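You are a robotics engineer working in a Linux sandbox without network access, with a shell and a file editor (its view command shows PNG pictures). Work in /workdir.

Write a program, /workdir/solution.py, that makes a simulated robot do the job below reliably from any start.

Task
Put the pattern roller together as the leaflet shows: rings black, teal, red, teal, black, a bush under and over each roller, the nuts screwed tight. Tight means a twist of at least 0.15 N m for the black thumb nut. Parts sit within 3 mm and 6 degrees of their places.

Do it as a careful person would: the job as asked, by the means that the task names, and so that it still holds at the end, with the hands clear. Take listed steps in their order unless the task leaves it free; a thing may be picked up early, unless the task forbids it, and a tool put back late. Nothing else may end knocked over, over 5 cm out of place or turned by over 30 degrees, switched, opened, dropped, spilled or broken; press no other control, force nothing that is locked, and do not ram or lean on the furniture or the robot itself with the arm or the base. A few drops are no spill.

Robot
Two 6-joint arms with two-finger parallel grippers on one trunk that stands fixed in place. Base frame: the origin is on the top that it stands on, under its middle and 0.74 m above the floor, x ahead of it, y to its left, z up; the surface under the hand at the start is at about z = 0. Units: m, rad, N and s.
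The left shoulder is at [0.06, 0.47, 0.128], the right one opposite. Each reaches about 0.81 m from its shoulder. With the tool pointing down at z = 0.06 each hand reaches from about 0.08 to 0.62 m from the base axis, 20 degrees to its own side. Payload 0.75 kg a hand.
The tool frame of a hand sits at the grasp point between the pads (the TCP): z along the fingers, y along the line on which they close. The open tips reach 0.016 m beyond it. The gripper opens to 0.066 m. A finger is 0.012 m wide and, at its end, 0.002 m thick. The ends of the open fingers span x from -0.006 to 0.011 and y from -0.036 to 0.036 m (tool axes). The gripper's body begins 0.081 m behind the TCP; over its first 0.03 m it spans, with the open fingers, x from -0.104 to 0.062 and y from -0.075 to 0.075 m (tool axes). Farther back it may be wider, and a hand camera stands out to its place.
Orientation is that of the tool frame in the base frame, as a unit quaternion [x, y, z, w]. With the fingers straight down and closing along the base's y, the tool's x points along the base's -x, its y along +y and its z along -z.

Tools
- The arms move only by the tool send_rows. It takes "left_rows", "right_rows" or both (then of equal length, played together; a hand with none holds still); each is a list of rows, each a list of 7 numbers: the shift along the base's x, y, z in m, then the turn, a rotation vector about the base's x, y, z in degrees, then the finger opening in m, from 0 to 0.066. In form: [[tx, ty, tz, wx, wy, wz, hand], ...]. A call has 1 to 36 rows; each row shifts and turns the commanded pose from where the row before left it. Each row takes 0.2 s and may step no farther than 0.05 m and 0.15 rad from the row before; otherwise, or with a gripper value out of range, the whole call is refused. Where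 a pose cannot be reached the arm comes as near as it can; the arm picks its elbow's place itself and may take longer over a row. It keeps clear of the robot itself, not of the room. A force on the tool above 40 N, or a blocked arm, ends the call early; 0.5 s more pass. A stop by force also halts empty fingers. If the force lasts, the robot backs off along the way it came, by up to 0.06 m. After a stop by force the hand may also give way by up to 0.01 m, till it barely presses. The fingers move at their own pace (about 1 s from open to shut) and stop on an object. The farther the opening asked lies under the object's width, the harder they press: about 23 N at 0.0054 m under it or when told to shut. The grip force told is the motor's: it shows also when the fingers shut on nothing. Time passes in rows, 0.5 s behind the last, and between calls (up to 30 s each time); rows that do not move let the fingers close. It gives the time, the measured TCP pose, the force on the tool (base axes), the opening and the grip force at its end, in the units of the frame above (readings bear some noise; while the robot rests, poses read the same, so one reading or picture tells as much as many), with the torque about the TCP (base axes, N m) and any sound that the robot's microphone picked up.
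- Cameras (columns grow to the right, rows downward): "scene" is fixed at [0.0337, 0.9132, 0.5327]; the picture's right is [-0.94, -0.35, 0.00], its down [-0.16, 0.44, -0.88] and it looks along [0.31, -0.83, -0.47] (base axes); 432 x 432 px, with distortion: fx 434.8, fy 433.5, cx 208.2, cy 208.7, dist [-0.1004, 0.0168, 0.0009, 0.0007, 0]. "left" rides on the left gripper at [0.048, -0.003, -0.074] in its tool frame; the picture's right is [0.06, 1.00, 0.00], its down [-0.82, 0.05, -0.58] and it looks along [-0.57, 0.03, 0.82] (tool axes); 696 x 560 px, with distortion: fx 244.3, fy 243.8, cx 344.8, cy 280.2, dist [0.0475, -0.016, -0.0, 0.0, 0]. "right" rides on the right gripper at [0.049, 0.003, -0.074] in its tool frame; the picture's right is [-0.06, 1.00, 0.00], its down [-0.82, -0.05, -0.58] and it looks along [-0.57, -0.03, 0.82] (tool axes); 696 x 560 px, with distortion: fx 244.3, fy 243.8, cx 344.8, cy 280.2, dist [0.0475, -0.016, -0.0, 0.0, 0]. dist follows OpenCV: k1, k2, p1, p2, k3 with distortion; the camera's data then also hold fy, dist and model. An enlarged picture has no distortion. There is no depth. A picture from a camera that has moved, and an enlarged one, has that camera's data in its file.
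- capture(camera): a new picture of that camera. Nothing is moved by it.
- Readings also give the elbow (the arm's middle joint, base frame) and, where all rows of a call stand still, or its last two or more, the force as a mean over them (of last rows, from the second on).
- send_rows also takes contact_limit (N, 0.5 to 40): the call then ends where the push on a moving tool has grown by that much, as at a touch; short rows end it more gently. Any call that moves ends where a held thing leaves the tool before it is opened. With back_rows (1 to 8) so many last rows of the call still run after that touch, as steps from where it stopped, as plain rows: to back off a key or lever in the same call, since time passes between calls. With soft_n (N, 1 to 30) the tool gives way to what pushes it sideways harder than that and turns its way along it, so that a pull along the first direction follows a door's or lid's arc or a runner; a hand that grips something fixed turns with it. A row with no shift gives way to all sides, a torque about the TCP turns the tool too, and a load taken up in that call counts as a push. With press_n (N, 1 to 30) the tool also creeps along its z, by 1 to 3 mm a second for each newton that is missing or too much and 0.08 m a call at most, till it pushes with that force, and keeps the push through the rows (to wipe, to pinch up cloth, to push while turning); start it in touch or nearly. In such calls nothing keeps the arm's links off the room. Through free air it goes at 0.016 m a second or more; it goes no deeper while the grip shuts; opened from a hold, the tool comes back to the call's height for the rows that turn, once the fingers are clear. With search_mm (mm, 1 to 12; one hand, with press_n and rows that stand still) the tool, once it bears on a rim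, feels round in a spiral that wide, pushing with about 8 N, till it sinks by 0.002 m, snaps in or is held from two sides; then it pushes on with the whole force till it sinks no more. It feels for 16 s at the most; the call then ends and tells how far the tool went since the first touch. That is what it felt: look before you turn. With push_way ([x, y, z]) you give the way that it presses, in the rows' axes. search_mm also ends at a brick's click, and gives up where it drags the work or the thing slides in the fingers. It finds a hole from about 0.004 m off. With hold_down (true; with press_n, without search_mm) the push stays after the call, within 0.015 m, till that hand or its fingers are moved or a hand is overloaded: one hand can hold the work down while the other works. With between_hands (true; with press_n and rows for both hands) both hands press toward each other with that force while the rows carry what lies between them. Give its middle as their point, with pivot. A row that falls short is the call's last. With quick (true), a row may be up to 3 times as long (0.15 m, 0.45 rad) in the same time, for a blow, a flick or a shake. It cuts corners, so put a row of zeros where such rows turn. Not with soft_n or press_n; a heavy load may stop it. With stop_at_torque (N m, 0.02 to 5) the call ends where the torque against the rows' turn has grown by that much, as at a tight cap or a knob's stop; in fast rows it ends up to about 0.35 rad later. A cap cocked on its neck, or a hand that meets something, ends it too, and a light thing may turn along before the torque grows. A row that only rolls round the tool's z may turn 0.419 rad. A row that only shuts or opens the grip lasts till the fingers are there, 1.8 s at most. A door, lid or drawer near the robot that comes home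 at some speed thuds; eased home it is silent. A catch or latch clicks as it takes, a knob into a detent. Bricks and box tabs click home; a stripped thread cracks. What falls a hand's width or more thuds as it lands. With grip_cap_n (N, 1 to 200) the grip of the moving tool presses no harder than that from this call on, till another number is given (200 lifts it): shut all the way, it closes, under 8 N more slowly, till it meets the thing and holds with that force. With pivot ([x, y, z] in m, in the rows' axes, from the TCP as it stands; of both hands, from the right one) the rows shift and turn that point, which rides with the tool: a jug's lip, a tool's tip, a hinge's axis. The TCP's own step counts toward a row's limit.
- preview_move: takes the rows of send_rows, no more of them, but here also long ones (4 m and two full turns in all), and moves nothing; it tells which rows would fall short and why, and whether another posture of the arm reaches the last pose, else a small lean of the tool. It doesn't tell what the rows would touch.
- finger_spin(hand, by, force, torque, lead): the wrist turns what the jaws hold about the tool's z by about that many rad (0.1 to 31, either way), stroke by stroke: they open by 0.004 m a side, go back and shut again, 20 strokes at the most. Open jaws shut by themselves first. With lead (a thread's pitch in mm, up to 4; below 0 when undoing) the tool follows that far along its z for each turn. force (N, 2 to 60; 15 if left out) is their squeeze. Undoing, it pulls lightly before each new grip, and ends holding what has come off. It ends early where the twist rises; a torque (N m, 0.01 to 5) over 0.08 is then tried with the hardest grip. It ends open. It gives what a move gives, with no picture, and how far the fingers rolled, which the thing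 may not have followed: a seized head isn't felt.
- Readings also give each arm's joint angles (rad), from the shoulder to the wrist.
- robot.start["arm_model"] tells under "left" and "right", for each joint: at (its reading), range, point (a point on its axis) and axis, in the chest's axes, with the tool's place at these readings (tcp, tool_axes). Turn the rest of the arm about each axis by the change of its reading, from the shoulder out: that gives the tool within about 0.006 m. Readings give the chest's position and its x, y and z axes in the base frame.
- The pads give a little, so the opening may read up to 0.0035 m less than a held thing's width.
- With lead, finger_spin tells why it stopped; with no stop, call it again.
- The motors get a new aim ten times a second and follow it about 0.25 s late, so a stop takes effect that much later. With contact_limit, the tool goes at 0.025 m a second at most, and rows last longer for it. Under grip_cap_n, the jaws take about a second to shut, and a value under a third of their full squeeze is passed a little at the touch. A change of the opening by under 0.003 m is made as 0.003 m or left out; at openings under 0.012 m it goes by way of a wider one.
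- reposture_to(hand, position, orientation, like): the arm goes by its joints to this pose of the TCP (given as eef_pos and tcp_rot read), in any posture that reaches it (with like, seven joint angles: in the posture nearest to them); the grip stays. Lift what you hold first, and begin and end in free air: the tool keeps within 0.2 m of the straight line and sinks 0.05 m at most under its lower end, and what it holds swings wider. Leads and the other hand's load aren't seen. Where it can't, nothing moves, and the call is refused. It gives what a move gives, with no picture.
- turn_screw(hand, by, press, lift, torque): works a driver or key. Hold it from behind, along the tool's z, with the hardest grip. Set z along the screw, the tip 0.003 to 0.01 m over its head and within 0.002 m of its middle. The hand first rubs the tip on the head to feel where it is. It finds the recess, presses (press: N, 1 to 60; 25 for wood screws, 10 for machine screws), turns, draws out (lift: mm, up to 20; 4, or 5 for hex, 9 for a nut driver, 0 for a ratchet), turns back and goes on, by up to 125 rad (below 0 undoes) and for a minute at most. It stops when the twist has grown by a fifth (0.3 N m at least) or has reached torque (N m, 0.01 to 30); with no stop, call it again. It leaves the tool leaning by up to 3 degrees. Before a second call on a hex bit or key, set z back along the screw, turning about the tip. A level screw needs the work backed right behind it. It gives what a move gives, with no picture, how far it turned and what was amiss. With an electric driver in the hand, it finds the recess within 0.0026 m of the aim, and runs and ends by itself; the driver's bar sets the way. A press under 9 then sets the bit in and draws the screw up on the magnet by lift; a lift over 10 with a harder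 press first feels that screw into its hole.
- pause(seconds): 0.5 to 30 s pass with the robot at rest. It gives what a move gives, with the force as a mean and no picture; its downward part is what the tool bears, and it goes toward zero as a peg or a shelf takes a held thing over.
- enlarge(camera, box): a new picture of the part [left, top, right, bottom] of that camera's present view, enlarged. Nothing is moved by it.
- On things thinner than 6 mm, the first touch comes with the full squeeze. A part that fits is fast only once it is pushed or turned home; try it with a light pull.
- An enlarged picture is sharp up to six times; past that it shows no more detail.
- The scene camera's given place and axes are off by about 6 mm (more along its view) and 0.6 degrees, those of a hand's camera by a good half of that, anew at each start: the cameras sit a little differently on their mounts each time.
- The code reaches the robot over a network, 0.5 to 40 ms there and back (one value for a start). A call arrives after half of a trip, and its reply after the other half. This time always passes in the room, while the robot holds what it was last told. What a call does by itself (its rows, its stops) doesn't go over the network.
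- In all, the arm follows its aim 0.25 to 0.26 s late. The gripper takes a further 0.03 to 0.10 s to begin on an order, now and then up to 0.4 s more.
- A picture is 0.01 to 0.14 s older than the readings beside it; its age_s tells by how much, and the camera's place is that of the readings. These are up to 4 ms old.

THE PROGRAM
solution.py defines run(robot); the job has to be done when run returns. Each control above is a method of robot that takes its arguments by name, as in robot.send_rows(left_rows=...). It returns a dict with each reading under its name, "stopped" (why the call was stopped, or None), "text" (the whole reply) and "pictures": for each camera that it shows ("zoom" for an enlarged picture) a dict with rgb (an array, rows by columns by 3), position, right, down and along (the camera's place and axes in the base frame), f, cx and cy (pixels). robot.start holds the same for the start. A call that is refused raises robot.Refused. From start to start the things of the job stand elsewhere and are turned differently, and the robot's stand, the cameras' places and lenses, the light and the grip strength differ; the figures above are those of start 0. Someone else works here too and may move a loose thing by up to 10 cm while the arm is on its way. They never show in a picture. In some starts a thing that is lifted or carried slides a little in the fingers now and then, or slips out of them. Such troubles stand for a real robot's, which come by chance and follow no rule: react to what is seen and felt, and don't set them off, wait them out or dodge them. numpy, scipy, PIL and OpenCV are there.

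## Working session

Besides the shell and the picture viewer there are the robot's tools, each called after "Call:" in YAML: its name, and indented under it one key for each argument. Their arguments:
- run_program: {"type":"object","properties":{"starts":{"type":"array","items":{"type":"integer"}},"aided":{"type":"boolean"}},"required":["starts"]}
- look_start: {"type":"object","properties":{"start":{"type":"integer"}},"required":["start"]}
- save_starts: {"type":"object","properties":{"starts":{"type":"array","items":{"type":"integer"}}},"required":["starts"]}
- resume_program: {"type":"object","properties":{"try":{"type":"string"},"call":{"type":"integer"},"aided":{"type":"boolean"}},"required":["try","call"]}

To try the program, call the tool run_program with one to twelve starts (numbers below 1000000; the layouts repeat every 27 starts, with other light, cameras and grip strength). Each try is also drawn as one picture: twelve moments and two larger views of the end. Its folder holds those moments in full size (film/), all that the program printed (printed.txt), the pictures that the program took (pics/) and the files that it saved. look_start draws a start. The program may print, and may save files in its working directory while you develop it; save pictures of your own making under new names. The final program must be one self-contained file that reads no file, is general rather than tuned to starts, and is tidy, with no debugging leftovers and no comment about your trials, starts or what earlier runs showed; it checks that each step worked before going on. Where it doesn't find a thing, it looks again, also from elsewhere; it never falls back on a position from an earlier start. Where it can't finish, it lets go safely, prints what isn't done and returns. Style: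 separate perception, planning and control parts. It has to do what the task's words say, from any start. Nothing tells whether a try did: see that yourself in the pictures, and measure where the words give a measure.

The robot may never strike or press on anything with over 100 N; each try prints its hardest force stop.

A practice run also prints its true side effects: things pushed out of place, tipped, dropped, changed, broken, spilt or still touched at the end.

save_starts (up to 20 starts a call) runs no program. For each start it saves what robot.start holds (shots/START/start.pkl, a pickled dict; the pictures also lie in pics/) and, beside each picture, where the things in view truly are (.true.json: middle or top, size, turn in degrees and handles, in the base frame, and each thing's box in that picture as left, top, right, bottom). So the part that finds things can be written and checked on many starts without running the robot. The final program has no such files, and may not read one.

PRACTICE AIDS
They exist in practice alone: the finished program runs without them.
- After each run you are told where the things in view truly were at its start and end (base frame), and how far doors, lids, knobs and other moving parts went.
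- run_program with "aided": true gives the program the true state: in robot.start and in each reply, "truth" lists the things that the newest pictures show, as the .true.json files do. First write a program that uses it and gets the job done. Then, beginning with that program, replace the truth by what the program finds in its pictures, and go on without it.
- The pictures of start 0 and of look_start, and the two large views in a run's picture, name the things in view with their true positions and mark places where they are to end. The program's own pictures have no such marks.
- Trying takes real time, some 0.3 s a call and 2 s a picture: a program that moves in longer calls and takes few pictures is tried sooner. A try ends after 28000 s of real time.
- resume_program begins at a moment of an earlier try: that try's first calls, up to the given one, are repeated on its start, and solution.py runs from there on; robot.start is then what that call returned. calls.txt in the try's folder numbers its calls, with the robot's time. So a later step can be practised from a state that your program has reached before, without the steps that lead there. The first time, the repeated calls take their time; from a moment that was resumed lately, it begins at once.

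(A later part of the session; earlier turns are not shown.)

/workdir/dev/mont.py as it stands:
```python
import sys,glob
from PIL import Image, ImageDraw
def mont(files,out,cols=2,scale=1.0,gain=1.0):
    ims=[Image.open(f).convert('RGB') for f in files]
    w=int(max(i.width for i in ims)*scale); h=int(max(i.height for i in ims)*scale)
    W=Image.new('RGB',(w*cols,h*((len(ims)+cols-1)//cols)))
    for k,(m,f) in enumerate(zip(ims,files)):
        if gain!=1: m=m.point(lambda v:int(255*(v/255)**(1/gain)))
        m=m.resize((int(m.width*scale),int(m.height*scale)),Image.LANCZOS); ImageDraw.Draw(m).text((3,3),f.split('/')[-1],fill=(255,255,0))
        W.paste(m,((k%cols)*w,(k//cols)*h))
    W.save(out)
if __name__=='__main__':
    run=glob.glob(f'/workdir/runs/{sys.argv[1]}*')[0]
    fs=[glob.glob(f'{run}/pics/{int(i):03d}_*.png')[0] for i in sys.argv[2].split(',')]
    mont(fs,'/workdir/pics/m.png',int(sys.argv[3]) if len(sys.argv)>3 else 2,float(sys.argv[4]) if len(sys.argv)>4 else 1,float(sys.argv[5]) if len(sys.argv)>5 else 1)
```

Call:
run_program:
  starts: [139,186,3,7,10,15,20,26,33,44]

```text
start 139: the program ran to its end; ended at 899 s after 509 calls; force stops 0; side effects: none; picture: runs/047_start139/film.png
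truly, at the start (base frame, m): white bush middle [0.341, 0.181, 0.019], turned 84.0 degrees; white bush middle [0.358, 0.405, 0.019], turned 2.0 degrees; white bush middle [0.451, 0.327, 0.019], turned -147.0 degrees; white bush middle [0.418, 0.266, 0.019], turned 9.0 degrees; foam feed roller middle [0.367, -0.137, 0.062], turned -26.0 degrees; black stripe ring middle [0.212, 0.411, 0.021], turned 76.0 degrees; teal dot ring middle [0.195, 0.161, 0.023], turned 13.0 degrees; red leaf ring middle [0.317, 0.296, 0.032], turned -161.0 degrees; teal dot ring middle [0.197, 0.291, 0.023], turned 104.0 degrees; black stripe ring middle [0.444, 0.196, 0.021], turned -23.0 degrees; roller handle middle [0.265, -0.277, 0.07], turned -90.0 degrees; blue side plate middle [0.455, 0.04, 0.029], turned -90.0 degrees; black thumb nut middle [0.557, -0.378, 0.01], turned -10.0 degrees; black thumb nut middle [0.394, -0.426, 0.01], turned -91.0 degrees; black thumb nut middle [0.329, -0.208, 0.024], turned -35.0 degrees; roller cage middle [0.33, 0.04, 0.094], turned -90.0 degrees
truly, at the end (base frame, m): white bush middle [0.33, 0.041, 0.151], turned -42.0 degrees; white bush middle [0.33, 0.094, 0.15], turned 178.0 degrees; foam feed roller middle [0.33, 0.041, 0.098], turned 52.0 degrees; black stripe ring middle [0.33, 0.094, 0.139], turned -86.0 degrees; teal dot ring middle [0.33, 0.094, 0.071], turned 116.0 degrees; red leaf ring middle [0.33, 0.094, 0.098], turned 147.0 degrees; teal dot ring middle [0.33, 0.094, 0.124], turned 88.0 degrees; black stripe ring middle [0.33, 0.094, 0.056], turned -17.0 degrees; roller handle middle [0.265, -0.277, 0.07], turned -90.0 degrees; blue side plate middle [0.455, 0.04, 0.029], turned -90.0 degrees; black thumb nut middle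 [0.557, -0.378, 0.01], turned -10.0 degrees; black thumb nut middle [0.394, -0.426, 0.01], turned -91.0 degrees; black thumb nut middle [0.329, -0.208, 0.024], turned -35.0 degrees; cork block middle [0.35, -0.49, 0.014], turned 0.0 degrees; putty tub middle [0.345, -0.575, 0.019], turned -90.0 degrees; chalk box middle [0.35, -0.658, 0.011], turned 0.0 degrees

start 186: the program ran to its end; ended at 682 s after 408 calls; force stops 0; side effects: none; picture: runs/047_start186/film.png
truly, at the start (base frame, m): white bush middle [0.475, -0.084, 0.019], turned 21.0 degrees; white bush middle [0.494, 0.358, 0.019], turned 104.0 degrees; white bush middle [0.446, 0.323, 0.019], turned 124.0 degrees; white bush middle [0.251, 0.452, 0.011], turned -1.0 degrees; foam feed roller middle [0.343, -0.099, 0.062], turned -146.0 degrees; black stripe ring middle [0.249, 0.376, 0.021], turned 95.0 degrees; teal dot ring middle [0.252, 0.172, 0.023], turned 152.0 degrees; red leaf ring middle [0.163, 0.065, 0.026], turned -111.0 degrees; teal dot ring middle [0.203, 0.285, 0.023], turned -77.0 degrees; black stripe ring middle [0.461, 0.234, 0.021], turned 36.0 degrees; roller handle middle [0.265, -0.277, 0.07], turned -90.0 degrees; blue side plate middle [0.455, 0.04, 0.029], turned -90.0 degrees; black thumb nut middle [0.506, -0.398, 0.024], turned -173.0 degrees; black thumb nut middle [0.224, -0.113, 0.024], turned 17.0 degrees; black thumb nut middle [0.167, -0.171, 0.01], turned -17.0 degrees; roller cage middle [0.33, 0.04, 0.094], turned -90.0 degrees
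truly, at the end (base frame, m): white bush middle [0.329, 0.093, 0.15], turned -57.0 degrees; white bush middle [0.33, 0.04, 0.151], turned 108.0 degrees; foam feed roller middle [0.33, 0.039, 0.098], turned 155.0 degrees; black stripe ring middle [0.329, 0.093, 0.139], turned 35.0 degrees; teal dot ring middle [0.329, 0.092, 0.071], turned 123.0 degrees; red leaf ring middle [0.329, 0.093, 0.098], turned -47.0 degrees; teal dot ring middle [0.33, 0.093, 0.124], turned -79.0 degrees; black stripe ring middle [0.329, 0.093, 0.056], turned -15.0 degrees; roller handle middle [0.265, -0.277, 0.07], turned -90.0 degrees; blue side plate middle [0.455, 0.04, 0.029], turned -90.0 degrees; black thumb nut middle [0.506, -0.398, 0.024], turned -173.0 degrees; black thumb nut middle [0.224, -0.113, 0.024], turned 17.0 degrees; black thumb nut middle [0.167, -0.171, 0.01], turned -17.0 degrees; cork block middle [0.35, -0.49, 0.014], turned 0.0 degrees; putty tub middle [0.345, -0.575, 0.019], turned -90.0 degrees; chalk box middle [0.35, -0.658, 0.011], turned 0.0 degrees

start 3: the program ran to its end; ended at 1757 s after 844 calls; force stops 0; side effects: none; picture: runs/047_start3/film.png
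truly, at the start (base frame, m): white bush middle [0.414, 0.088, 0.019], turned 17.0 degrees; white bush middle [0.468, 0.405, 0.019], turned -41.0 degrees; white bush middle [0.424, 0.284, 0.019], turned -135.0 degrees; white bush middle [0.527, 0.353, 0.005], turned -19.0 degrees; foam feed roller middle [0.393, -0.066, 0.062], turned 1.0 degrees; black stripe ring middle [0.209, 0.418, 0.021], turned 79.0 degrees; teal dot ring middle [0.206, 0.159, 0.023], turned 123.0 degrees; red leaf ring middle [0.167, 0.258, 0.027], turned -10.0 degrees; teal dot ring middle [0.273, 0.266, 0.023], turned 21.0 degrees; black stripe ring middle [0.344, 0.17, 0.021], turned -132.0 degrees; roller handle middle [0.265, -0.277, 0.07], turned -90.0 degrees; blue side plate middle [0.455, 0.04, 0.029], turned -90.0 degrees; black thumb nut middle [0.475, -0.319, 0.024], turned -79.0 degrees; black thumb nut middle [0.196, -0.255, 0.024], turned -68.0 degrees; black thumb nut middle [0.129, -0.147, 0.012], turned -140.0 degrees; roller cage middle [0.33, 0.04, 0.094], turned -90.0 degrees
truly, at the end (base frame, m): white bush middle [0.313, 0.042, 0.151], turned 1.0 degrees; white bush middle [0.331, 0.092, 0.15], turned -95.0 degrees; foam feed roller middle [0.331, 0.039, 0.098], turned 42.0 degrees; black stripe ring middle [0.33, 0.093, 0.139], turned -83.0 degrees; teal dot ring middle [0.33, 0.093, 0.071], turned -177.0 degrees; red leaf ring middle [0.33, 0.093, 0.098], turned 96.0 degrees; teal dot ring middle [0.33, 0.093, 0.124], turned 7.0 degrees; black stripe ring middle [0.331, 0.093, 0.056], turned -128.0 degrees; roller handle middle [0.265, -0.277, 0.07], turned -90.0 degrees; blue side plate middle [0.455, 0.04, 0.029], turned -90.0 degrees; black thumb nut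 middle [0.475, -0.319, 0.024], turned -79.0 degrees; black thumb nut middle [0.196, -0.255, 0.024], turned -68.0 degrees; black thumb nut middle [0.129, -0.147, 0.012], turned -140.0 degrees; cork block middle [0.35, -0.49, 0.014], turned 0.0 degrees; putty tub middle [0.345, -0.575, 0.019], turned -90.0 degrees; chalk box middle [0.35, -0.658, 0.011], turned 0.0 degrees

start 7: the program ran to its end; ended at 1820 s after 841 calls; force stops 0; side effects: none; picture: runs/047_start7/film.png
truly, at the start (base frame, m): white bush middle [0.402, 0.099, 0.019], turned -90.0 degrees; white bush middle [0.196, 0.403, 0.019], turned -164.0 degrees; white bush middle [0.389, 0.366, 0.019], turned -52.0 degrees; white bush middle [0.454, 0.452, 0.011], turned -179.0 degrees; foam feed roller middle [0.386, -0.162, 0.062], turned -72.0 degrees; black stripe ring middle [0.33, 0.429, 0.021], turned 168.0 degrees; teal dot ring middle [0.224, 0.059, 0.023], turned -16.0 degrees; red leaf ring middle [0.32, 0.334, 0.032], turned 50.0 degrees; teal dot ring middle [0.179, 0.176, 0.02], turned -17.0 degrees; black stripe ring middle [0.379, 0.162, 0.021], turned -85.0 degrees; roller handle middle [0.265, -0.277, 0.07], turned -90.0 degrees; blue side plate middle [0.455, 0.04, 0.029], turned -90.0 degrees; black thumb nut middle [0.556, -0.278, 0.01], turned 89.0 degrees; black thumb nut middle [0.288, -0.153, 0.024], turned -109.0 degrees; black thumb nut middle [0.418, -0.359, 0.024], turned 11.0 degrees; roller cage middle [0.33, 0.04, 0.094], turned -90.0 degrees
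truly, at the end (base frame, m): white bush middle [0.327, 0.077, 0.157], turned -22.0 degrees; white bush middle [0.33, 0.092, 0.15], turned 60.0 degrees; foam feed roller middle [0.331, 0.039, 0.098], turned -43.0 degrees; black stripe ring middle [0.33, 0.093, 0.139], turned -138.0 degrees; teal dot ring middle [0.33, 0.094, 0.071], turned 15.0 degrees; red leaf ring middle [0.33, 0.093, 0.098], turned 20.0 degrees; teal dot ring middle [0.33, 0.093, 0.124], turned 101.0 degrees; black stripe ring middle [0.33, 0.093, 0.056], turned -95.0 degrees; roller handle middle [0.265, -0.277, 0.07], turned -90.0 degrees; blue side plate middle [0.455, 0.04, 0.029], turned -90.0 degrees; black thumb nut middle [0.556, -0.278, 0.01], turned 89.0 degrees; black thumb nut middle [0.288, -0.153, 0.024], turned -109.0 degrees; black thumb nut middle [0.418, -0.359, 0.024], turned 11.0 degrees; cork block middle [0.35, -0.49, 0.014], turned 0.0 degrees; putty tub middle [0.345, -0.575, 0.019], turned -90.0 degrees; chalk box middle [0.35, -0.658, 0.011], turned 0.0 degrees

start 10: the program ran to its end; ended at 1115 s after 585 calls; force stops 0; side effects: none; picture: runs/047_start10/film.png
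truly, at the start (base frame, m): white bush middle [0.348, -0.076, 0.019], turned -27.0 degrees; white bush middle [0.505, 0.314, 0.019], turned -169.0 degrees; white bush middle [0.418, 0.28, 0.019], turned 17.0 degrees; white bush middle [0.259, 0.369, 0.019], turned 36.0 degrees; foam feed roller middle [0.347, -0.153, 0.062], turned -33.0 degrees; black stripe ring middle [0.272, 0.438, 0.021], turned 139.0 degrees; teal dot ring middle [0.255, 0.183, 0.023], turned 93.0 degrees; red leaf ring middle [0.294, 0.293, 0.032], turned 20.0 degrees; teal dot ring middle [0.176, 0.314, 0.019], turned 12.0 degrees; black stripe ring middle [0.396, 0.201, 0.021], turned -132.0 degrees; roller handle middle [0.211, 0.019, 0.043], turned 25.0 degrees; blue side plate middle [0.455, 0.04, 0.029], turned -90.0 degrees; black thumb nut middle [0.484, -0.249, 0.024], turned 41.0 degrees; black thumb nut middle [0.427, -0.393, 0.024], turned 78.0 degrees; black thumb nut middle [0.336, -0.228, 0.024], turned -33.0 degrees; roller cage middle [0.33, 0.04, 0.094], turned -90.0 degrees
truly, at the end (base frame, m): white bush middle [0.33, 0.092, 0.15], turned -76.0 degrees; white bush middle [0.33, 0.04, 0.151], turned 36.0 degrees; foam feed roller middle [0.331, 0.04, 0.098], turned -77.0 degrees; black stripe ring middle [0.33, 0.093, 0.139], turned -27.0 degrees; teal dot ring middle [0.33, 0.093, 0.071], turned 8.0 degrees; red leaf ring middle [0.331, 0.093, 0.098], turned 3.0 degrees; teal dot ring middle [0.33, 0.093, 0.124], turned 145.0 degrees; black stripe ring middle [0.33, 0.093, 0.056], turned 173.0 degrees; roller handle middle [0.211, 0.019, 0.043], turned 25.0 degrees; blue side plate middle [0.455, 0.04, 0.029], turned -90.0 degrees; black thumb nut middle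 [0.484, -0.249, 0.024], turned 41.0 degrees; black thumb nut middle [0.427, -0.393, 0.024], turned 78.0 degrees; black thumb nut middle [0.336, -0.228, 0.024], turned -33.0 degrees; cork block middle [0.35, -0.49, 0.014], turned 0.0 degrees; putty tub middle [0.345, -0.575, 0.019], turned -90.0 degrees; chalk box middle [0.35, -0.658, 0.011], turned 0.0 degrees

start 15: the program ran to its end; ended at 846 s after 487 calls; force stops 0; side effects: none; picture: runs/047_start15/film.png
truly, at the start (base frame, m): white bush middle [0.393, 0.096, 0.019], turned 101.0 degrees; white bush middle [0.278, 0.448, 0.011], turned -164.0 degrees; white bush middle [0.393, 0.403, 0.019], turned -107.0 degrees; foam feed roller middle [0.416, -0.112, 0.062], turned 164.0 degrees; black stripe ring middle [0.43, 0.264, 0.021], turned -151.0 degrees; teal dot ring middle [0.178, 0.12, 0.02], turned -65.0 degrees; red leaf ring middle [0.266, 0.086, 0.032], turned -177.0 degrees; teal dot ring middle [0.244, 0.317, 0.023], turned -56.0 degrees; black stripe ring middle [0.372, 0.17, 0.021], turned -163.0 degrees; roller handle middle [0.265, -0.277, 0.07], turned -90.0 degrees; blue side plate middle [0.455, 0.04, 0.029], turned -90.0 degrees; black thumb nut middle [0.432, -0.255, 0.024], turned -79.0 degrees; black thumb nut middle [0.313, -0.252, 0.024], turned -120.0 degrees; black thumb nut middle [0.191, -0.163, 0.024], turned -69.0 degrees; roller cage middle [0.33, 0.04, 0.094], turned -90.0 degrees; roller board middle [0.35, 0.02, 0.027], turned -90.0 degrees
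truly, at the end (base frame, m): white bush middle [0.33, 0.094, 0.15], turned 79.0 degrees; white bush middle [0.329, 0.04, 0.151], turned -144.0 degrees; foam feed roller middle [0.33, 0.041, 0.098], turned 107.0 degrees; black stripe ring middle [0.329, 0.093, 0.139], turned -118.0 degrees; teal dot ring middle [0.329, 0.093, 0.071], turned 45.0 degrees; red leaf ring middle [0.329, 0.093, 0.098], turned 136.0 degrees; teal dot ring middle [0.33, 0.093, 0.124], turned -75.0 degrees; black stripe ring middle [0.33, 0.093, 0.056], turned 159.0 degrees; roller handle middle [0.265, -0.277, 0.07], turned -90.0 degrees; blue side plate middle [0.455, 0.04, 0.029], turned -90.0 degrees; black thumb nut middle [0.432, -0.255, 0.024], turned -79.0 degrees; black thumb nut middle [0.313, -0.252, 0.024], turned -120.0 degrees; black thumb nut middle [0.191, -0.163, 0.024], turned -69.0 degrees; cork block middle [0.35, -0.49, 0.014], turned 0.0 degrees; putty tub middle [0.345, -0.575, 0.019], turned -90.0 degrees; chalk box middle [0.35, -0.658, 0.011], turned 0.0 degrees

start 20: the program ran to its end; ended at 843 s after 461 calls; force stops 0; side effects: none; picture: runs/047_start20/film.png
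truly, at the start (base frame, m): white bush middle [0.397, -0.027, 0.019], turned -61.0 degrees; white bush middle [0.483, 0.411, 0.019], turned -21.0 degrees; white bush middle [0.314, 0.447, 0.012], turned 171.0 degrees; white bush middle [0.542, 0.276, 0.005], turned 42.0 degrees; foam feed roller middle [0.382, -0.118, 0.062], turned -44.0 degrees; black stripe ring middle [0.29, 0.384, 0.021], turned 83.0 degrees; teal dot ring middle [0.179, 0.28, 0.021], turned -49.0 degrees; red leaf ring middle [0.365, 0.34, 0.032], turned -90.0 degrees; teal dot ring middle [0.245, 0.089, 0.023], turned 79.0 degrees; black stripe ring middle [0.353, 0.225, 0.021], turned 118.0 degrees; roller handle middle [0.265, -0.277, 0.07], turned -90.0 degrees; blue side plate middle [0.455, 0.04, 0.029], turned -90.0 degrees; black thumb nut middle [0.474, -0.351, 0.024], turned 111.0 degrees; black thumb nut middle [0.211, -0.225, 0.024], turned 57.0 degrees; black thumb nut middle [0.273, -0.031, 0.024], turned -1.0 degrees; roller cage middle [0.33, 0.04, 0.094], turned -90.0 degrees
truly, at the end (base frame, m): white bush middle [0.329, 0.093, 0.15], turned -65.0 degrees; white bush middle [0.33, 0.041, 0.151], turned 42.0 degrees; foam feed roller middle [0.33, 0.04, 0.098], turned -13.0 degrees; black stripe ring middle [0.329, 0.093, 0.056], turned -46.0 degrees; teal dot ring middle [0.329, 0.093, 0.124], turned 60.0 degrees; red leaf ring middle [0.33, 0.093, 0.098], turned -139.0 degrees; teal dot ring middle [0.329, 0.093, 0.071], turned 50.0 degrees; black stripe ring middle [0.329, 0.093, 0.139], turned 105.0 degrees; roller handle middle [0.265, -0.277, 0.07], turned -90.0 degrees; blue side plate middle [0.455, 0.04, 0.029], turned -90.0 degrees; black thumb nut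 middle [0.474, -0.351, 0.024], turned 111.0 degrees; black thumb nut middle [0.211, -0.225, 0.024], turned 57.0 degrees; black thumb nut middle [0.273, -0.031, 0.024], turned -1.0 degrees; cork block middle [0.35, -0.49, 0.014], turned 0.0 degrees; putty tub middle [0.345, -0.575, 0.019], turned -90.0 degrees; chalk box middle [0.35, -0.658, 0.011], turned 0.0 degrees

start 26: the program ran to its end; ended at 1495 s after 745 calls; force stops 0; side effects: none; picture: runs/047_start26/film.png
truly, at the start (base frame, m): white bush middle [0.402, 0.152, 0.019], turned -43.0 degrees; white bush middle [0.513, 0.339, 0.019], turned -149.0 degrees; white bush middle [0.306, 0.463, 0.005], turned -54.0 degrees; white bush middle [0.484, 0.433, 0.019], turned 103.0 degrees; foam feed roller middle [0.434, -0.106, 0.062], turned -91.0 degrees; black stripe ring middle [0.181, 0.386, 0.019], turned -120.0 degrees; teal dot ring middle [0.215, 0.219, 0.023], turned -66.0 degrees; red leaf ring middle [0.172, 0.083, 0.028], turned 127.0 degrees; teal dot ring middle [0.201, 0.301, 0.023], turned 2.0 degrees; black stripe ring middle [0.341, 0.216, 0.021], turned -14.0 degrees; roller handle middle [0.265, -0.277, 0.07], turned -90.0 degrees; blue side plate middle [0.455, 0.04, 0.029], turned -90.0 degrees; black thumb nut middle [0.472, -0.311, 0.024], turned -109.0 degrees; black thumb nut middle [0.214, -0.244, 0.024], turned -104.0 degrees; black thumb nut middle [0.407, -0.358, 0.024], turned -32.0 degrees; roller cage middle [0.33, 0.04, 0.094], turned -90.0 degrees
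truly, at the end (base frame, m): white bush middle [0.739, 0.433, 0.011], turned -127.0 degrees; white bush middle [0.331, 0.093, 0.15], turned -114.0 degrees; foam feed roller middle [0.33, 0.04, 0.098], turned -121.0 degrees; black stripe ring middle [0.33, 0.094, 0.056], turned -1.0 degrees; teal dot ring middle [0.33, 0.094, 0.071], turned -17.0 degrees; red leaf ring middle [0.33, 0.093, 0.098], turned 171.0 degrees; teal dot ring middle [0.33, 0.093, 0.124], turned -19.0 degrees; black stripe ring middle [0.33, 0.093, 0.139], turned 29.0 degrees; roller handle middle [0.265, -0.277, 0.07], turned -90.0 degrees; blue side plate middle [0.455, 0.04, 0.029], turned -90.0 degrees; black thumb nut middle [0.472, -0.311, 0.024], turned -109.0 degrees; black thumb nut middle [0.214, -0.244, 0.024], turned -104.0 degrees; black thumb nut middle [0.407, -0.358, 0.024], turned -32.0 degrees; cork block middle [0.35, -0.49, 0.014], turned 0.0 degrees; putty tub middle [0.345, -0.575, 0.019], turned -90.0 degrees; chalk box middle [0.35, -0.658, 0.011], turned 0.0 degrees

start 33: the program ran to its end; ended at 823 s after 482 calls; force stops 0; side effects: none; picture: runs/047_start33/film.png
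truly, at the start (base frame, m): white bush middle [0.388, 0.054, 0.019], turned -74.0 degrees; white bush middle [0.334, 0.419, 0.019], turned -131.0 degrees; white bush middle [0.39, 0.421, 0.019], turned 165.0 degrees; white bush middle [0.502, 0.374, 0.019], turned -133.0 degrees; foam feed roller middle [0.487, -0.161, 0.062], turned 106.0 degrees; black stripe ring middle [0.265, 0.435, 0.021], turned 170.0 degrees; teal dot ring middle [0.255, 0.301, 0.023], turned -131.0 degrees; red leaf ring middle [0.365, 0.34, 0.032], turned -90.0 degrees; teal dot ring middle [0.171, 0.116, 0.018], turned -66.0 degrees; black stripe ring middle [0.479, 0.236, 0.021], turned -106.0 degrees; roller handle middle [0.265, -0.277, 0.07], turned -90.0 degrees; blue side plate middle [0.455, 0.04, 0.029], turned -90.0 degrees; black thumb nut middle [0.571, -0.376, 0.012], turned -139.0 degrees; black thumb nut middle [0.42, -0.313, 0.024], turned 69.0 degrees; black thumb nut middle [0.169, -0.206, 0.01], turned -29.0 degrees; cork block middle [0.35, -0.49, 0.014], turned 0.0 degrees
truly, at the end (base frame, m): white bush middle [0.329, 0.092, 0.15], turned -160.0 degrees; white bush middle [0.33, 0.039, 0.151], turned 135.0 degrees; foam feed roller middle [0.331, 0.04, 0.098], turned 167.0 degrees; black stripe ring middle [0.329, 0.094, 0.139], turned 59.0 degrees; teal dot ring middle [0.329, 0.093, 0.124], turned -146.0 degrees; red leaf ring middle [0.329, 0.093, 0.098], turned -123.0 degrees; teal dot ring middle [0.329, 0.093, 0.071], turned 39.0 degrees; black stripe ring middle [0.33, 0.092, 0.056], turned -155.0 degrees; roller handle middle [0.265, -0.277, 0.07], turned -90.0 degrees; blue side plate middle [0.455, 0.04, 0.029], turned -90.0 degrees; black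 thumb nut middle [0.571, -0.376, 0.012], turned -139.0 degrees; black thumb nut middle [0.42, -0.313, 0.024], turned 69.0 degrees; black thumb nut middle [0.169, -0.206, 0.01], turned -29.0 degrees; cork block middle [0.35, -0.49, 0.014], turned 0.0 degrees; putty tub middle [0.345, -0.575, 0.019], turned -90.0 degrees; chalk box middle [0.35, -0.658, 0.011], turned 0.0 degrees

start 44: the program ran to its end; ended at 1640 s after 777 calls; force stops 0; side effects: none; picture: runs/047_start44/film.png
truly, at the start (base frame, m): white bush middle [0.421, 0.162, 0.019], turned 52.0 degrees; white bush middle [0.368, 0.371, 0.019], turned -58.0 degrees; white bush middle [0.442, 0.453, 0.005], turned -5.0 degrees; white bush middle [0.476, 0.381, 0.019], turned 46.0 degrees; foam feed roller middle [0.381, -0.082, 0.062], turned -83.0 degrees; black stripe ring middle [0.188, 0.376, 0.021], turned 168.0 degrees; teal dot ring middle [0.246, 0.119, 0.023], turned -104.0 degrees; red leaf ring middle [0.19, 0.28, 0.032], turned -114.0 degrees; teal dot ring middle [0.283, 0.238, 0.023], turned -80.0 degrees; black stripe ring middle [0.365, 0.24, 0.021], turned -90.0 degrees; roller handle middle [0.227, -0.109, 0.043], turned 34.0 degrees; blue side plate middle [0.455, 0.04, 0.029], turned -90.0 degrees; black thumb nut middle [0.507, -0.391, 0.024], turned -88.0 degrees; black thumb nut middle [0.414, -0.298, 0.024], turned 7.0 degrees; black thumb nut middle [0.131, -0.011, 0.012], turned -100.0 degrees; roller cage middle [0.33, 0.04, 0.094], turned -90.0 degrees
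truly, at the end (base frame, m): white bush middle [0.313, 0.05, 0.151], turned 15.0 degrees; white bush middle [0.329, 0.093, 0.15], turned -20.0 degrees; foam feed roller middle [0.33, 0.041, 0.098], turned -53.0 degrees; black stripe ring middle [0.33, 0.093, 0.056], turned 142.0 degrees; teal dot ring middle [0.33, 0.094, 0.071], turned -161.0 degrees; red leaf ring middle [0.329, 0.093, 0.098], turned -144.0 degrees; teal dot ring middle [0.329, 0.093, 0.124], turned -81.0 degrees; black stripe ring middle [0.329, 0.094, 0.139], turned -42.0 degrees; roller handle middle [0.227, -0.109, 0.043], turned 34.0 degrees; blue side plate middle [0.455, 0.04, 0.029], turned -90.0 degrees; black thumb nut middle [0.507, -0.391, 0.024], turned -88.0 degrees; black thumb nut middle [0.131, -0.011, 0.012], turned -100.0 degrees; cork block middle [0.35, -0.49, 0.014], turned 0.0 degrees; putty tub middle [0.345, -0.575, 0.019], turned -90.0 degrees; chalk box middle [0.35, -0.658, 0.011], turned 0.0 degrees; green t-shirt middle [0.106, -0.715, 0.042], its own corners (two of the hem, then the upper outer ends) [[-0.017, -0.717, 0.004], [0.121, -0.695, 0.001], [0.014, -0.841, 0.002], [0.033, -0.653, 0.001]], the middle of its top edge [0.235, -0.744, 0.004], 13% lying open
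```

```bash
cd /workdir; for s in 139 186 3 7 10 15 20 26 33 44; do echo "=== $s"; grep -E "MISS|DROP|stranded|rod:|post:|Trouble|faintly|'miss'" runs/047_start$s/out.txt | head -24 | cut -c1-150; done
```

```text
=== 139
  98 p19 {'miss': {8, 0}, 'drop': {7}}
white bush, end rod: the white bush isn't where it was
 135 p22 stranded (np.float64(0.2), 15, array([-13.8, -18.8,  45.6]))
 144 p24 stranded (np.float64(0.2), 21, array([ 9.9, 75.5, 45. ]))
 180 p30 MISS [-20.1   7.2   0. ] 53.25 [ 0.6 -0.2 -0.8]
white bush, end rod: test miss
white bush, end rod: the white bush isn't on the cage
 220 p41 stranded (np.float64(0.1), 109, array([ -1.1, -56.8,  45.4]))
 230 p43 stranded (np.float64(0.09), 38, array([ -0.9, -57.5,  45.6]))
foam roller, middle rod: the foam roller isn't where it was
 609 p112 DROP over stud foam roller
foam roller, middle rod: test drop
 640 p119 MISS [-6.6 16.7  0. ] 53.25 [-0. -0. -1.]
white bush, end rod: the white bush isn't on the cage
 688 p130 stranded (np.float64(0.33), 24, array([ -9.6,  18.1, 150.5]))
 694 p132 stranded (np.float64(0.43), 81, array([-10.4,  69.2, 148.7]))
white bush, end rod: the white bush didn't go on
white bush, end rod: the white bush didn't go on
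 811 p144 stranded (np.float64(0.26), 66, array([ -5.4,  76. , 150.4]))
 816 p146 stranded (np.float64(0.76), 101, array([ -6.2,  69. , 151.7]))
=== 186
  87 p19 {'miss': {8, 0}, 'drop': {3}}
 148 p25 MISS [20.5  7.4  0. ] 53.25 [-0.6 -0.2 -0.8]
white bush, end rod: test miss
white bush, end rod: the white bush isn't on the cage
 194 p36 stranded (np.float64(0.2), 20, array([ -9.7, -28.3,  45.6]))
 359 p63 DROP over stud teal ring
teal ring, end rod: test drop
 542 p98 MISS [19.  -0.2  0. ] 53.25 [-0.5 -0.1 -0.9]
white bush, end rod: the white bush isn't on the cage
 590 p109 stranded (np.float64(0.15), 123, array([ 25.7,  55.2, 150.3]))
 596 p111 stranded (np.float64(0.91), 133, array([ 18.7,  53.8, 151.4]))
=== 3
  93 p19 {'miss': {0, 9}, 'drop': {7}}
 196 p31 MISS [-20.4   5.5   0. ] 53.25 [ 0.6 -0.  -0.8]
white bush, end rod: test miss
white bush, end rod: the white bush isn't on the cage
 617 p95 DROP over stud foam roller
foam roller, middle rod: test drop
 690 p109 MISS [-17.9   2.2  -0. ] 0.000 [ 0.2 -0.  -1. ]
white bush, middle rod: the white bush isn't on the cage
 735 p120 stranded (np.float64(0.14), 109, array([-22.7,  -2.3, 149.9]))
 742 p122 stranded (np.float64(0.14), 138, array([ 25.9,   5.8, 150.6]))
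white bush, middle rod: no white bush was found
 828 p139 stranded (np.float64(0.19), 101, array([-23.6,   4.3, 150.3]))
 833 p141 stranded (np.float64(0.24), 142, array([-23.9,  11.3, 149.1]))
white bush, middle rod: no white bush was found
 914 p156 stranded (np.float64(0.21), 82, array([-23.4,   5.1, 150.7]))
 920 p158 stranded (np.float64(0.28), 22, array([ 11.3,  65.7, 150.2]))
white bush, middle rod: no white bush was found
1007 p173 stranded (np.float64(0.22), 74, array([-23.3,   5.2, 150. ]))
1012 p175 stranded (np.float64(0.2), 113, array([ 24.5,  52.9, 150.9]))
white bush, middle rod: no white bush was found
1091 p190 stranded (np.float64(0.19), 91, array([-23.4,   5.3, 150. ]))
1096 p192 stranded (np.float64(0.21), 15, array([ 11.5,  66.4, 150.4]))
white bush, middle rod: no white bush was found
1189 p207 stranded (np.float64(0.13), 115, array([-22.6,   5.8, 150.5]))
=== 7
  99 p19 {'miss': {8, 1}, 'drop': {2}}
 263 p38 MISS [-20.1  -1.2   0. ] 0.000 [ 0.7  0.  -0.8]
white bush, middle rod: test miss
white bush, middle rod: the white bush isn't on the cage
 314 p49 stranded (np.float64(0.17), 33, array([ -8. , -35.4,  44.9]))
 412 p62 DROP over stud black ring
black ring, end rod: test drop
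 653 p106 MISS [ -4.4 -20.5   0. ] 53.25 [ 0.  -0.2 -1. ]
white bush, end rod: the white bush isn't on the cage
 698 p117 stranded (np.float64(0.19), 123, array([ -9.1,  39.3, 149.8]))
 705 p119 stranded (np.float64(0.23), 185, array([  1.6,  33.2, 151.9]))
white bush, middle rod: no white bush was found
 856 p141 stranded (np.float64(0.14), 121, array([  0.9,  30.2, 151.1]))
 863 p143 stranded (np.float64(0.2), 134, array([ 13.5,  43.2, 149.4]))
white bush, middle rod: no white bush was found
 951 p158 stranded (np.float64(0.14), 133, array([  0.8,  31.5, 150.2]))
 957 p160 stranded (np.float64(0.23), 108, array([ 24. ,  53.6, 150.4]))
white bush, middle rod: no white bush was found
1034 p175 stranded (np.float64(0.14), 127, array([  0.8,  31.7, 150.4]))
1040 p177 stranded (np.float64(0.22), 109, array([ 23.6,  54.3, 151.2]))
white bush, middle rod: no white bush was found
1133 p191 stranded (np.float64(0.13), 134, array([  0.7,  31.8, 150.2]))
1140 p193 stranded (np.float64(0.18), 79, array([-18.6,  50.9, 149.3]))
white bush, middle rod: no white bush was found
=== 10
  90 p19 {'miss': {8, 1}, 'drop': {2}}
 335 p50 MISS [-17.1   0.7   0. ] 0.000 [ 0.6  0.  -0.8]
white bush, middle rod: test miss
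white bush, middle rod: the white bush isn't on the cage
 462 p72 DROP over stud black ring
black ring, end rod: test drop
 705 p114 MISS [-8.  20.3  0. ] 53.25 [ 0. -0. -1.]
white bush, end rod: the white bush isn't on the cage
 750 p125 stranded (np.float64(0.17), 108, array([ -0.7,  67.8, 150.2]))
 757 p127 stranded (np.float64(0.14), 163, array([  1.1,  75.8, 149.8]))
white bush, middle rod: no white bush was found
 876 p150 stranded (np.float64(0.14), 103, array([-11.4,  66.7, 152.1]))
 882 p152 stranded (np.float64(0.16), 149, array([  0.8,  77.8, 149.8]))
white bush, middle rod: no white bush was found
 966 p167 stranded (np.float64(0.08), 161, array([ -0.7, -20.2, 150.1]))
 972 p169 stranded (np.float64(0.2), 63, array([ -9.4,  68.3, 150.5]))
white bush, middle rod: no white bush was found
1065 p185 stranded (np.float64(0.11), 118, array([ -1.9,  78.3, 150. ]))
1071 p187 stranded (np.float64(0.65), 94, array([ -7.7,  73.5, 151.8]))
=== 15
  96 p20 {'miss': {8, 0}, 'drop': {5}}
 211 p32 MISS [18.9  7.9  0. ] 53.25 [-0.6 -0.3 -0.8]
white bush, end rod: test miss
white bush, end rod: the white bush isn't on the cage
 256 p43 stranded (np.float64(0.14), 41, array([  6.7, -46.5,  44.9]))
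 264 p45 stranded (np.float64(0.14), 161, array([ -9.5, -56.9,  45.3]))
 576 p86 DROP over stud teal ring
teal ring, end rod: test drop
 699 p109 MISS [ 15.  -13.9   0. ] 53.25 [ 0.1 -0.1 -1. ]
white bush, end rod: the white bush isn't on the cage
 747 p120 stranded (np.float64(0.76), 125, array([ 15.5,  40.5, 153. ]))
white bush, middle rod: the white bush is held so that it can't go on
white bush, middle rod: the white bush is held so that it can't go on
=== 20
  84 p18 {'miss': {8, 0}, 'drop': {7}}
 239 p36 MISS [-20.5  -4.5   0. ] 53.25 [ 0.6  0.  -0.8]
white bush, end rod: test miss
white bush, end rod: the white bush isn't on the cage
 287 p47 stranded (np.float64(0.11), 92, array([  8.6, -53.3,  45.5]))
 661 p102 DROP over stud foam roller
foam roller, middle rod: test drop
 691 p109 MISS [ 11.7 -14.1  -0. ] 53.25 [-0. -0. -1.]
white bush, end rod: the white bush isn't on the cage
 744 p120 stranded (np.float64(0.8), 123, array([ 13.4,  38.2, 152.9]))
white bush, middle rod: the white bush isn't where it was
white bush, middle rod: the white bush isn't where it was
=== 26
  97 p20 {'miss': {8, 0}, 'drop': {5}}
 158 p26 MISS [ 7.5 19.6  0. ] 53.25 [-0.3 -0.5 -0.8]
white bush, end rod: test miss
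white bush, end rod: the white bush isn't on the cage
 201 p37 stranded (np.float64(0.1), 154, array([ -9.1, -57.7,  43.6]))
 210 p39 stranded (np.float64(0.14), 16, array([-10.9,  44.1,  45.6]))
 481 p80 DROP over stud teal ring
teal ring, end rod: test drop
 607 p103 MISS [-8.8 15.   0. ] 53.25 [ 0. -0. -1.]
white bush, end rod: the white bush isn't on the cage
 649 p114 stranded (np.float64(0.91), 114, array([ -7.9,  68.7, 151.8]))
 655 p116 stranded (np.float64(0.2), 124, array([ 13.9,  67.7, 151.1]))
white bush, middle rod: the white bush isn't where it was
 737 p134 stranded (np.float64(0.1), 166, array([ -2.5,  31.6, 150.1]))
 743 p136 stranded (np.float64(0.11), 217, array([ 12.3,  66.8, 148.1]))
white bush, middle rod: no white bush was found
 826 p151 stranded (np.float64(0.1), 97, array([ -0. , -20.2, 150.5]))
 832 p153 stranded (np.float64(0.18), 132, array([ 23.8,  -5.3, 150.8]))
white bush, middle rod: no white bush was found
 918 p169 stranded (np.float64(0.11), 148, array([ -9.7,  37.7, 151.2]))
 924 p171 stranded (np.float64(0.15), 154, array([ 13.5,  17.7, 150.6]))
white bush, middle rod: no white bush was found
 987 p185 stranded (np.float64(0.1), 143, array([ 11.3,  40.1, 153.3]))
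 994 p187 stranded (np.float64(0.14), 132, array([ 11.4,  17.3, 151.1]))
=== 33
  82 p18 {'miss': {9, 1}, 'drop': {7}}
 243 p37 MISS [-20.6  -6.3   0. ] 0.000 [ 0.6 -0.  -0.8]
white bush, middle rod: test miss
white bush, middle rod: the white bush isn't on the cage
 285 p48 stranded (np.float64(0.12), 106, array([-8.8, 31.6, 46.2]))
 651 p100 DROP over stud foam roller
foam roller, middle rod: test drop
 717 p114 MISS [18.7 -7.9 -0. ] 0.000 [-0. -0. -1.]
white bush, middle rod: the white bush isn't on the cage
 771 p125 stranded (np.float64(0.13), 95, array([ 11.4,   7.5, 151. ]))
 777 p127 stranded (np.float64(0.73), 121, array([ 18.5,  -6.7, 151.9]))
=== 44
  84 p19 {'miss': {0, 9}, 'drop': {6}}
 148 p25 MISS [10.  18.2  0. ] 53.25 [-0.3 -0.6 -0.8]
white bush, end rod: test miss
white bush, end rod: the white bush isn't on the cage
 535 p84 DROP over stud black ring
black ring, end rod: test drop
white bush, middle rod: the white bush isn't where it was
 645 p102 stranded (np.float64(0.09), 161, array([ -0.5,  29.2, 151.2]))
 652 p104 stranded (np.float64(0.11), 139, array([-12.6,  39.1, 150.9]))
 685 p110 MISS [-16.1   8.5  -0. ] 0.000 [ 0.  0. -1.]
white bush, middle rod: the white bush isn't on the cage
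 719 p121 stranded (np.float64(0.16), 113, array([-12.7,  17.6, 150.2]))
 724 p123 stranded (np.float64(0.13), 159, array([-14.7,  16.1, 150.3]))
white bush, middle rod: no white bush was found
 819 p139 stranded (np.float64(0.13), 131, array([-13.9,  15.2, 151.2]))
 825 p141 stranded (np.float64(0.25), 183, array([-11.8,  12.2, 152.8]))
white bush, middle rod: no white bush was found
 911 p155 stranded (np.float64(0.14), 133, array([-14.2,  15.2, 151. ]))
 917 p157 stranded (np.float64(0.26), 185, array([-12.1,  12.3, 153. ]))
white bush, middle rod: no white bush was found
1002 p171 stranded (np.float64(0.12), 132, array([-13.2,  15.7, 150.1]))
1008 p173 stranded (np.float64(0.26), 185, array([-11.6,  12.5, 152.5]))
white bush, middle rod: no white bush was found
1083 p187 stranded (np.float64(0.14), 133, array([-14.1,  15.3, 151.3]))
```

```bash
cd /workdir; cat dev/mv.py; python dev/mv.py 047_start3 120,122,139,141 2 0.9; cp pics/m.png pics/m1.png; python dev/mv.py 047_start44 121,123,139,141 2 0.9; cp pics/m.png pics/m2.png
```

```text
"mv.py RUN idx,idx cols scale gain : montage of the program's pictures with the best fits drawn"
import sys; sys.path.insert(0,'/workdir/dev')
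from lab import *
from mont import mont
def loadpic(path):
    P=json.load(open(path[:-4]+'.json')); P['rgb']=np.array(Image.open(path).convert('RGB')); return P
def files_of(run): return [f for f in sorted(glob.glob(run+'/pics/*.png'),key=lambda f:int(os.path.basename(f).split('_')[0])) if not os.path.basename(f).startswith('000_')]
def getview(run,n,V):
    v=View(loadpic(files_of(run)[-len(V):][n-1])); d=V[n]; v.T=d['T']; v.q=d['q']; v.opening=d['opening']; Fingers(v.opening).mask(v,v.T@inverse(d['mount'])); v.info=d; return v
if __name__=='__main__':
    run=sorted(glob.glob(f'/workdir/runs/{sys.argv[1]}*'))[0]; V,F=pickle.load(open(run+'/views.pkl','rb')); fs=[]; os.makedirs('/tmp/o',exist_ok=True)
    for n in map(int,sys.argv[2].split(',')):
        v=getview(run,abs(n),V); img=(255*(v.rgb/255)**.7).astype(np.uint8)
        for key,(sc,c,T,T0) in [x for x in F.get(n,{}).items() if x[0][0] in SHAPES]:
            img=draw(v,SHAPES[key[0]],v.T@T,img); u=np.clip(v.project(apply(v.T@T,[0,0,0])),20,(640,540)).astype(int); cv2.putText(img,'%s %.2f'%(key[0][:3],sc),tuple(map(int,u)),0,.55,(0,255,255),2)
        fs.append(f'/tmp/o/p{n}.png'); Image.fromarray(img).save(fs[-1])
    mont(fs,'/workdir/pics/m.png',int(sys.argv[3]) if len(sys.argv)>3 else 3,float(sys.argv[4]) if len(sys.argv)>4 else .7,float(sys.argv[5]) if len(sys.argv)>5 else 1)
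```

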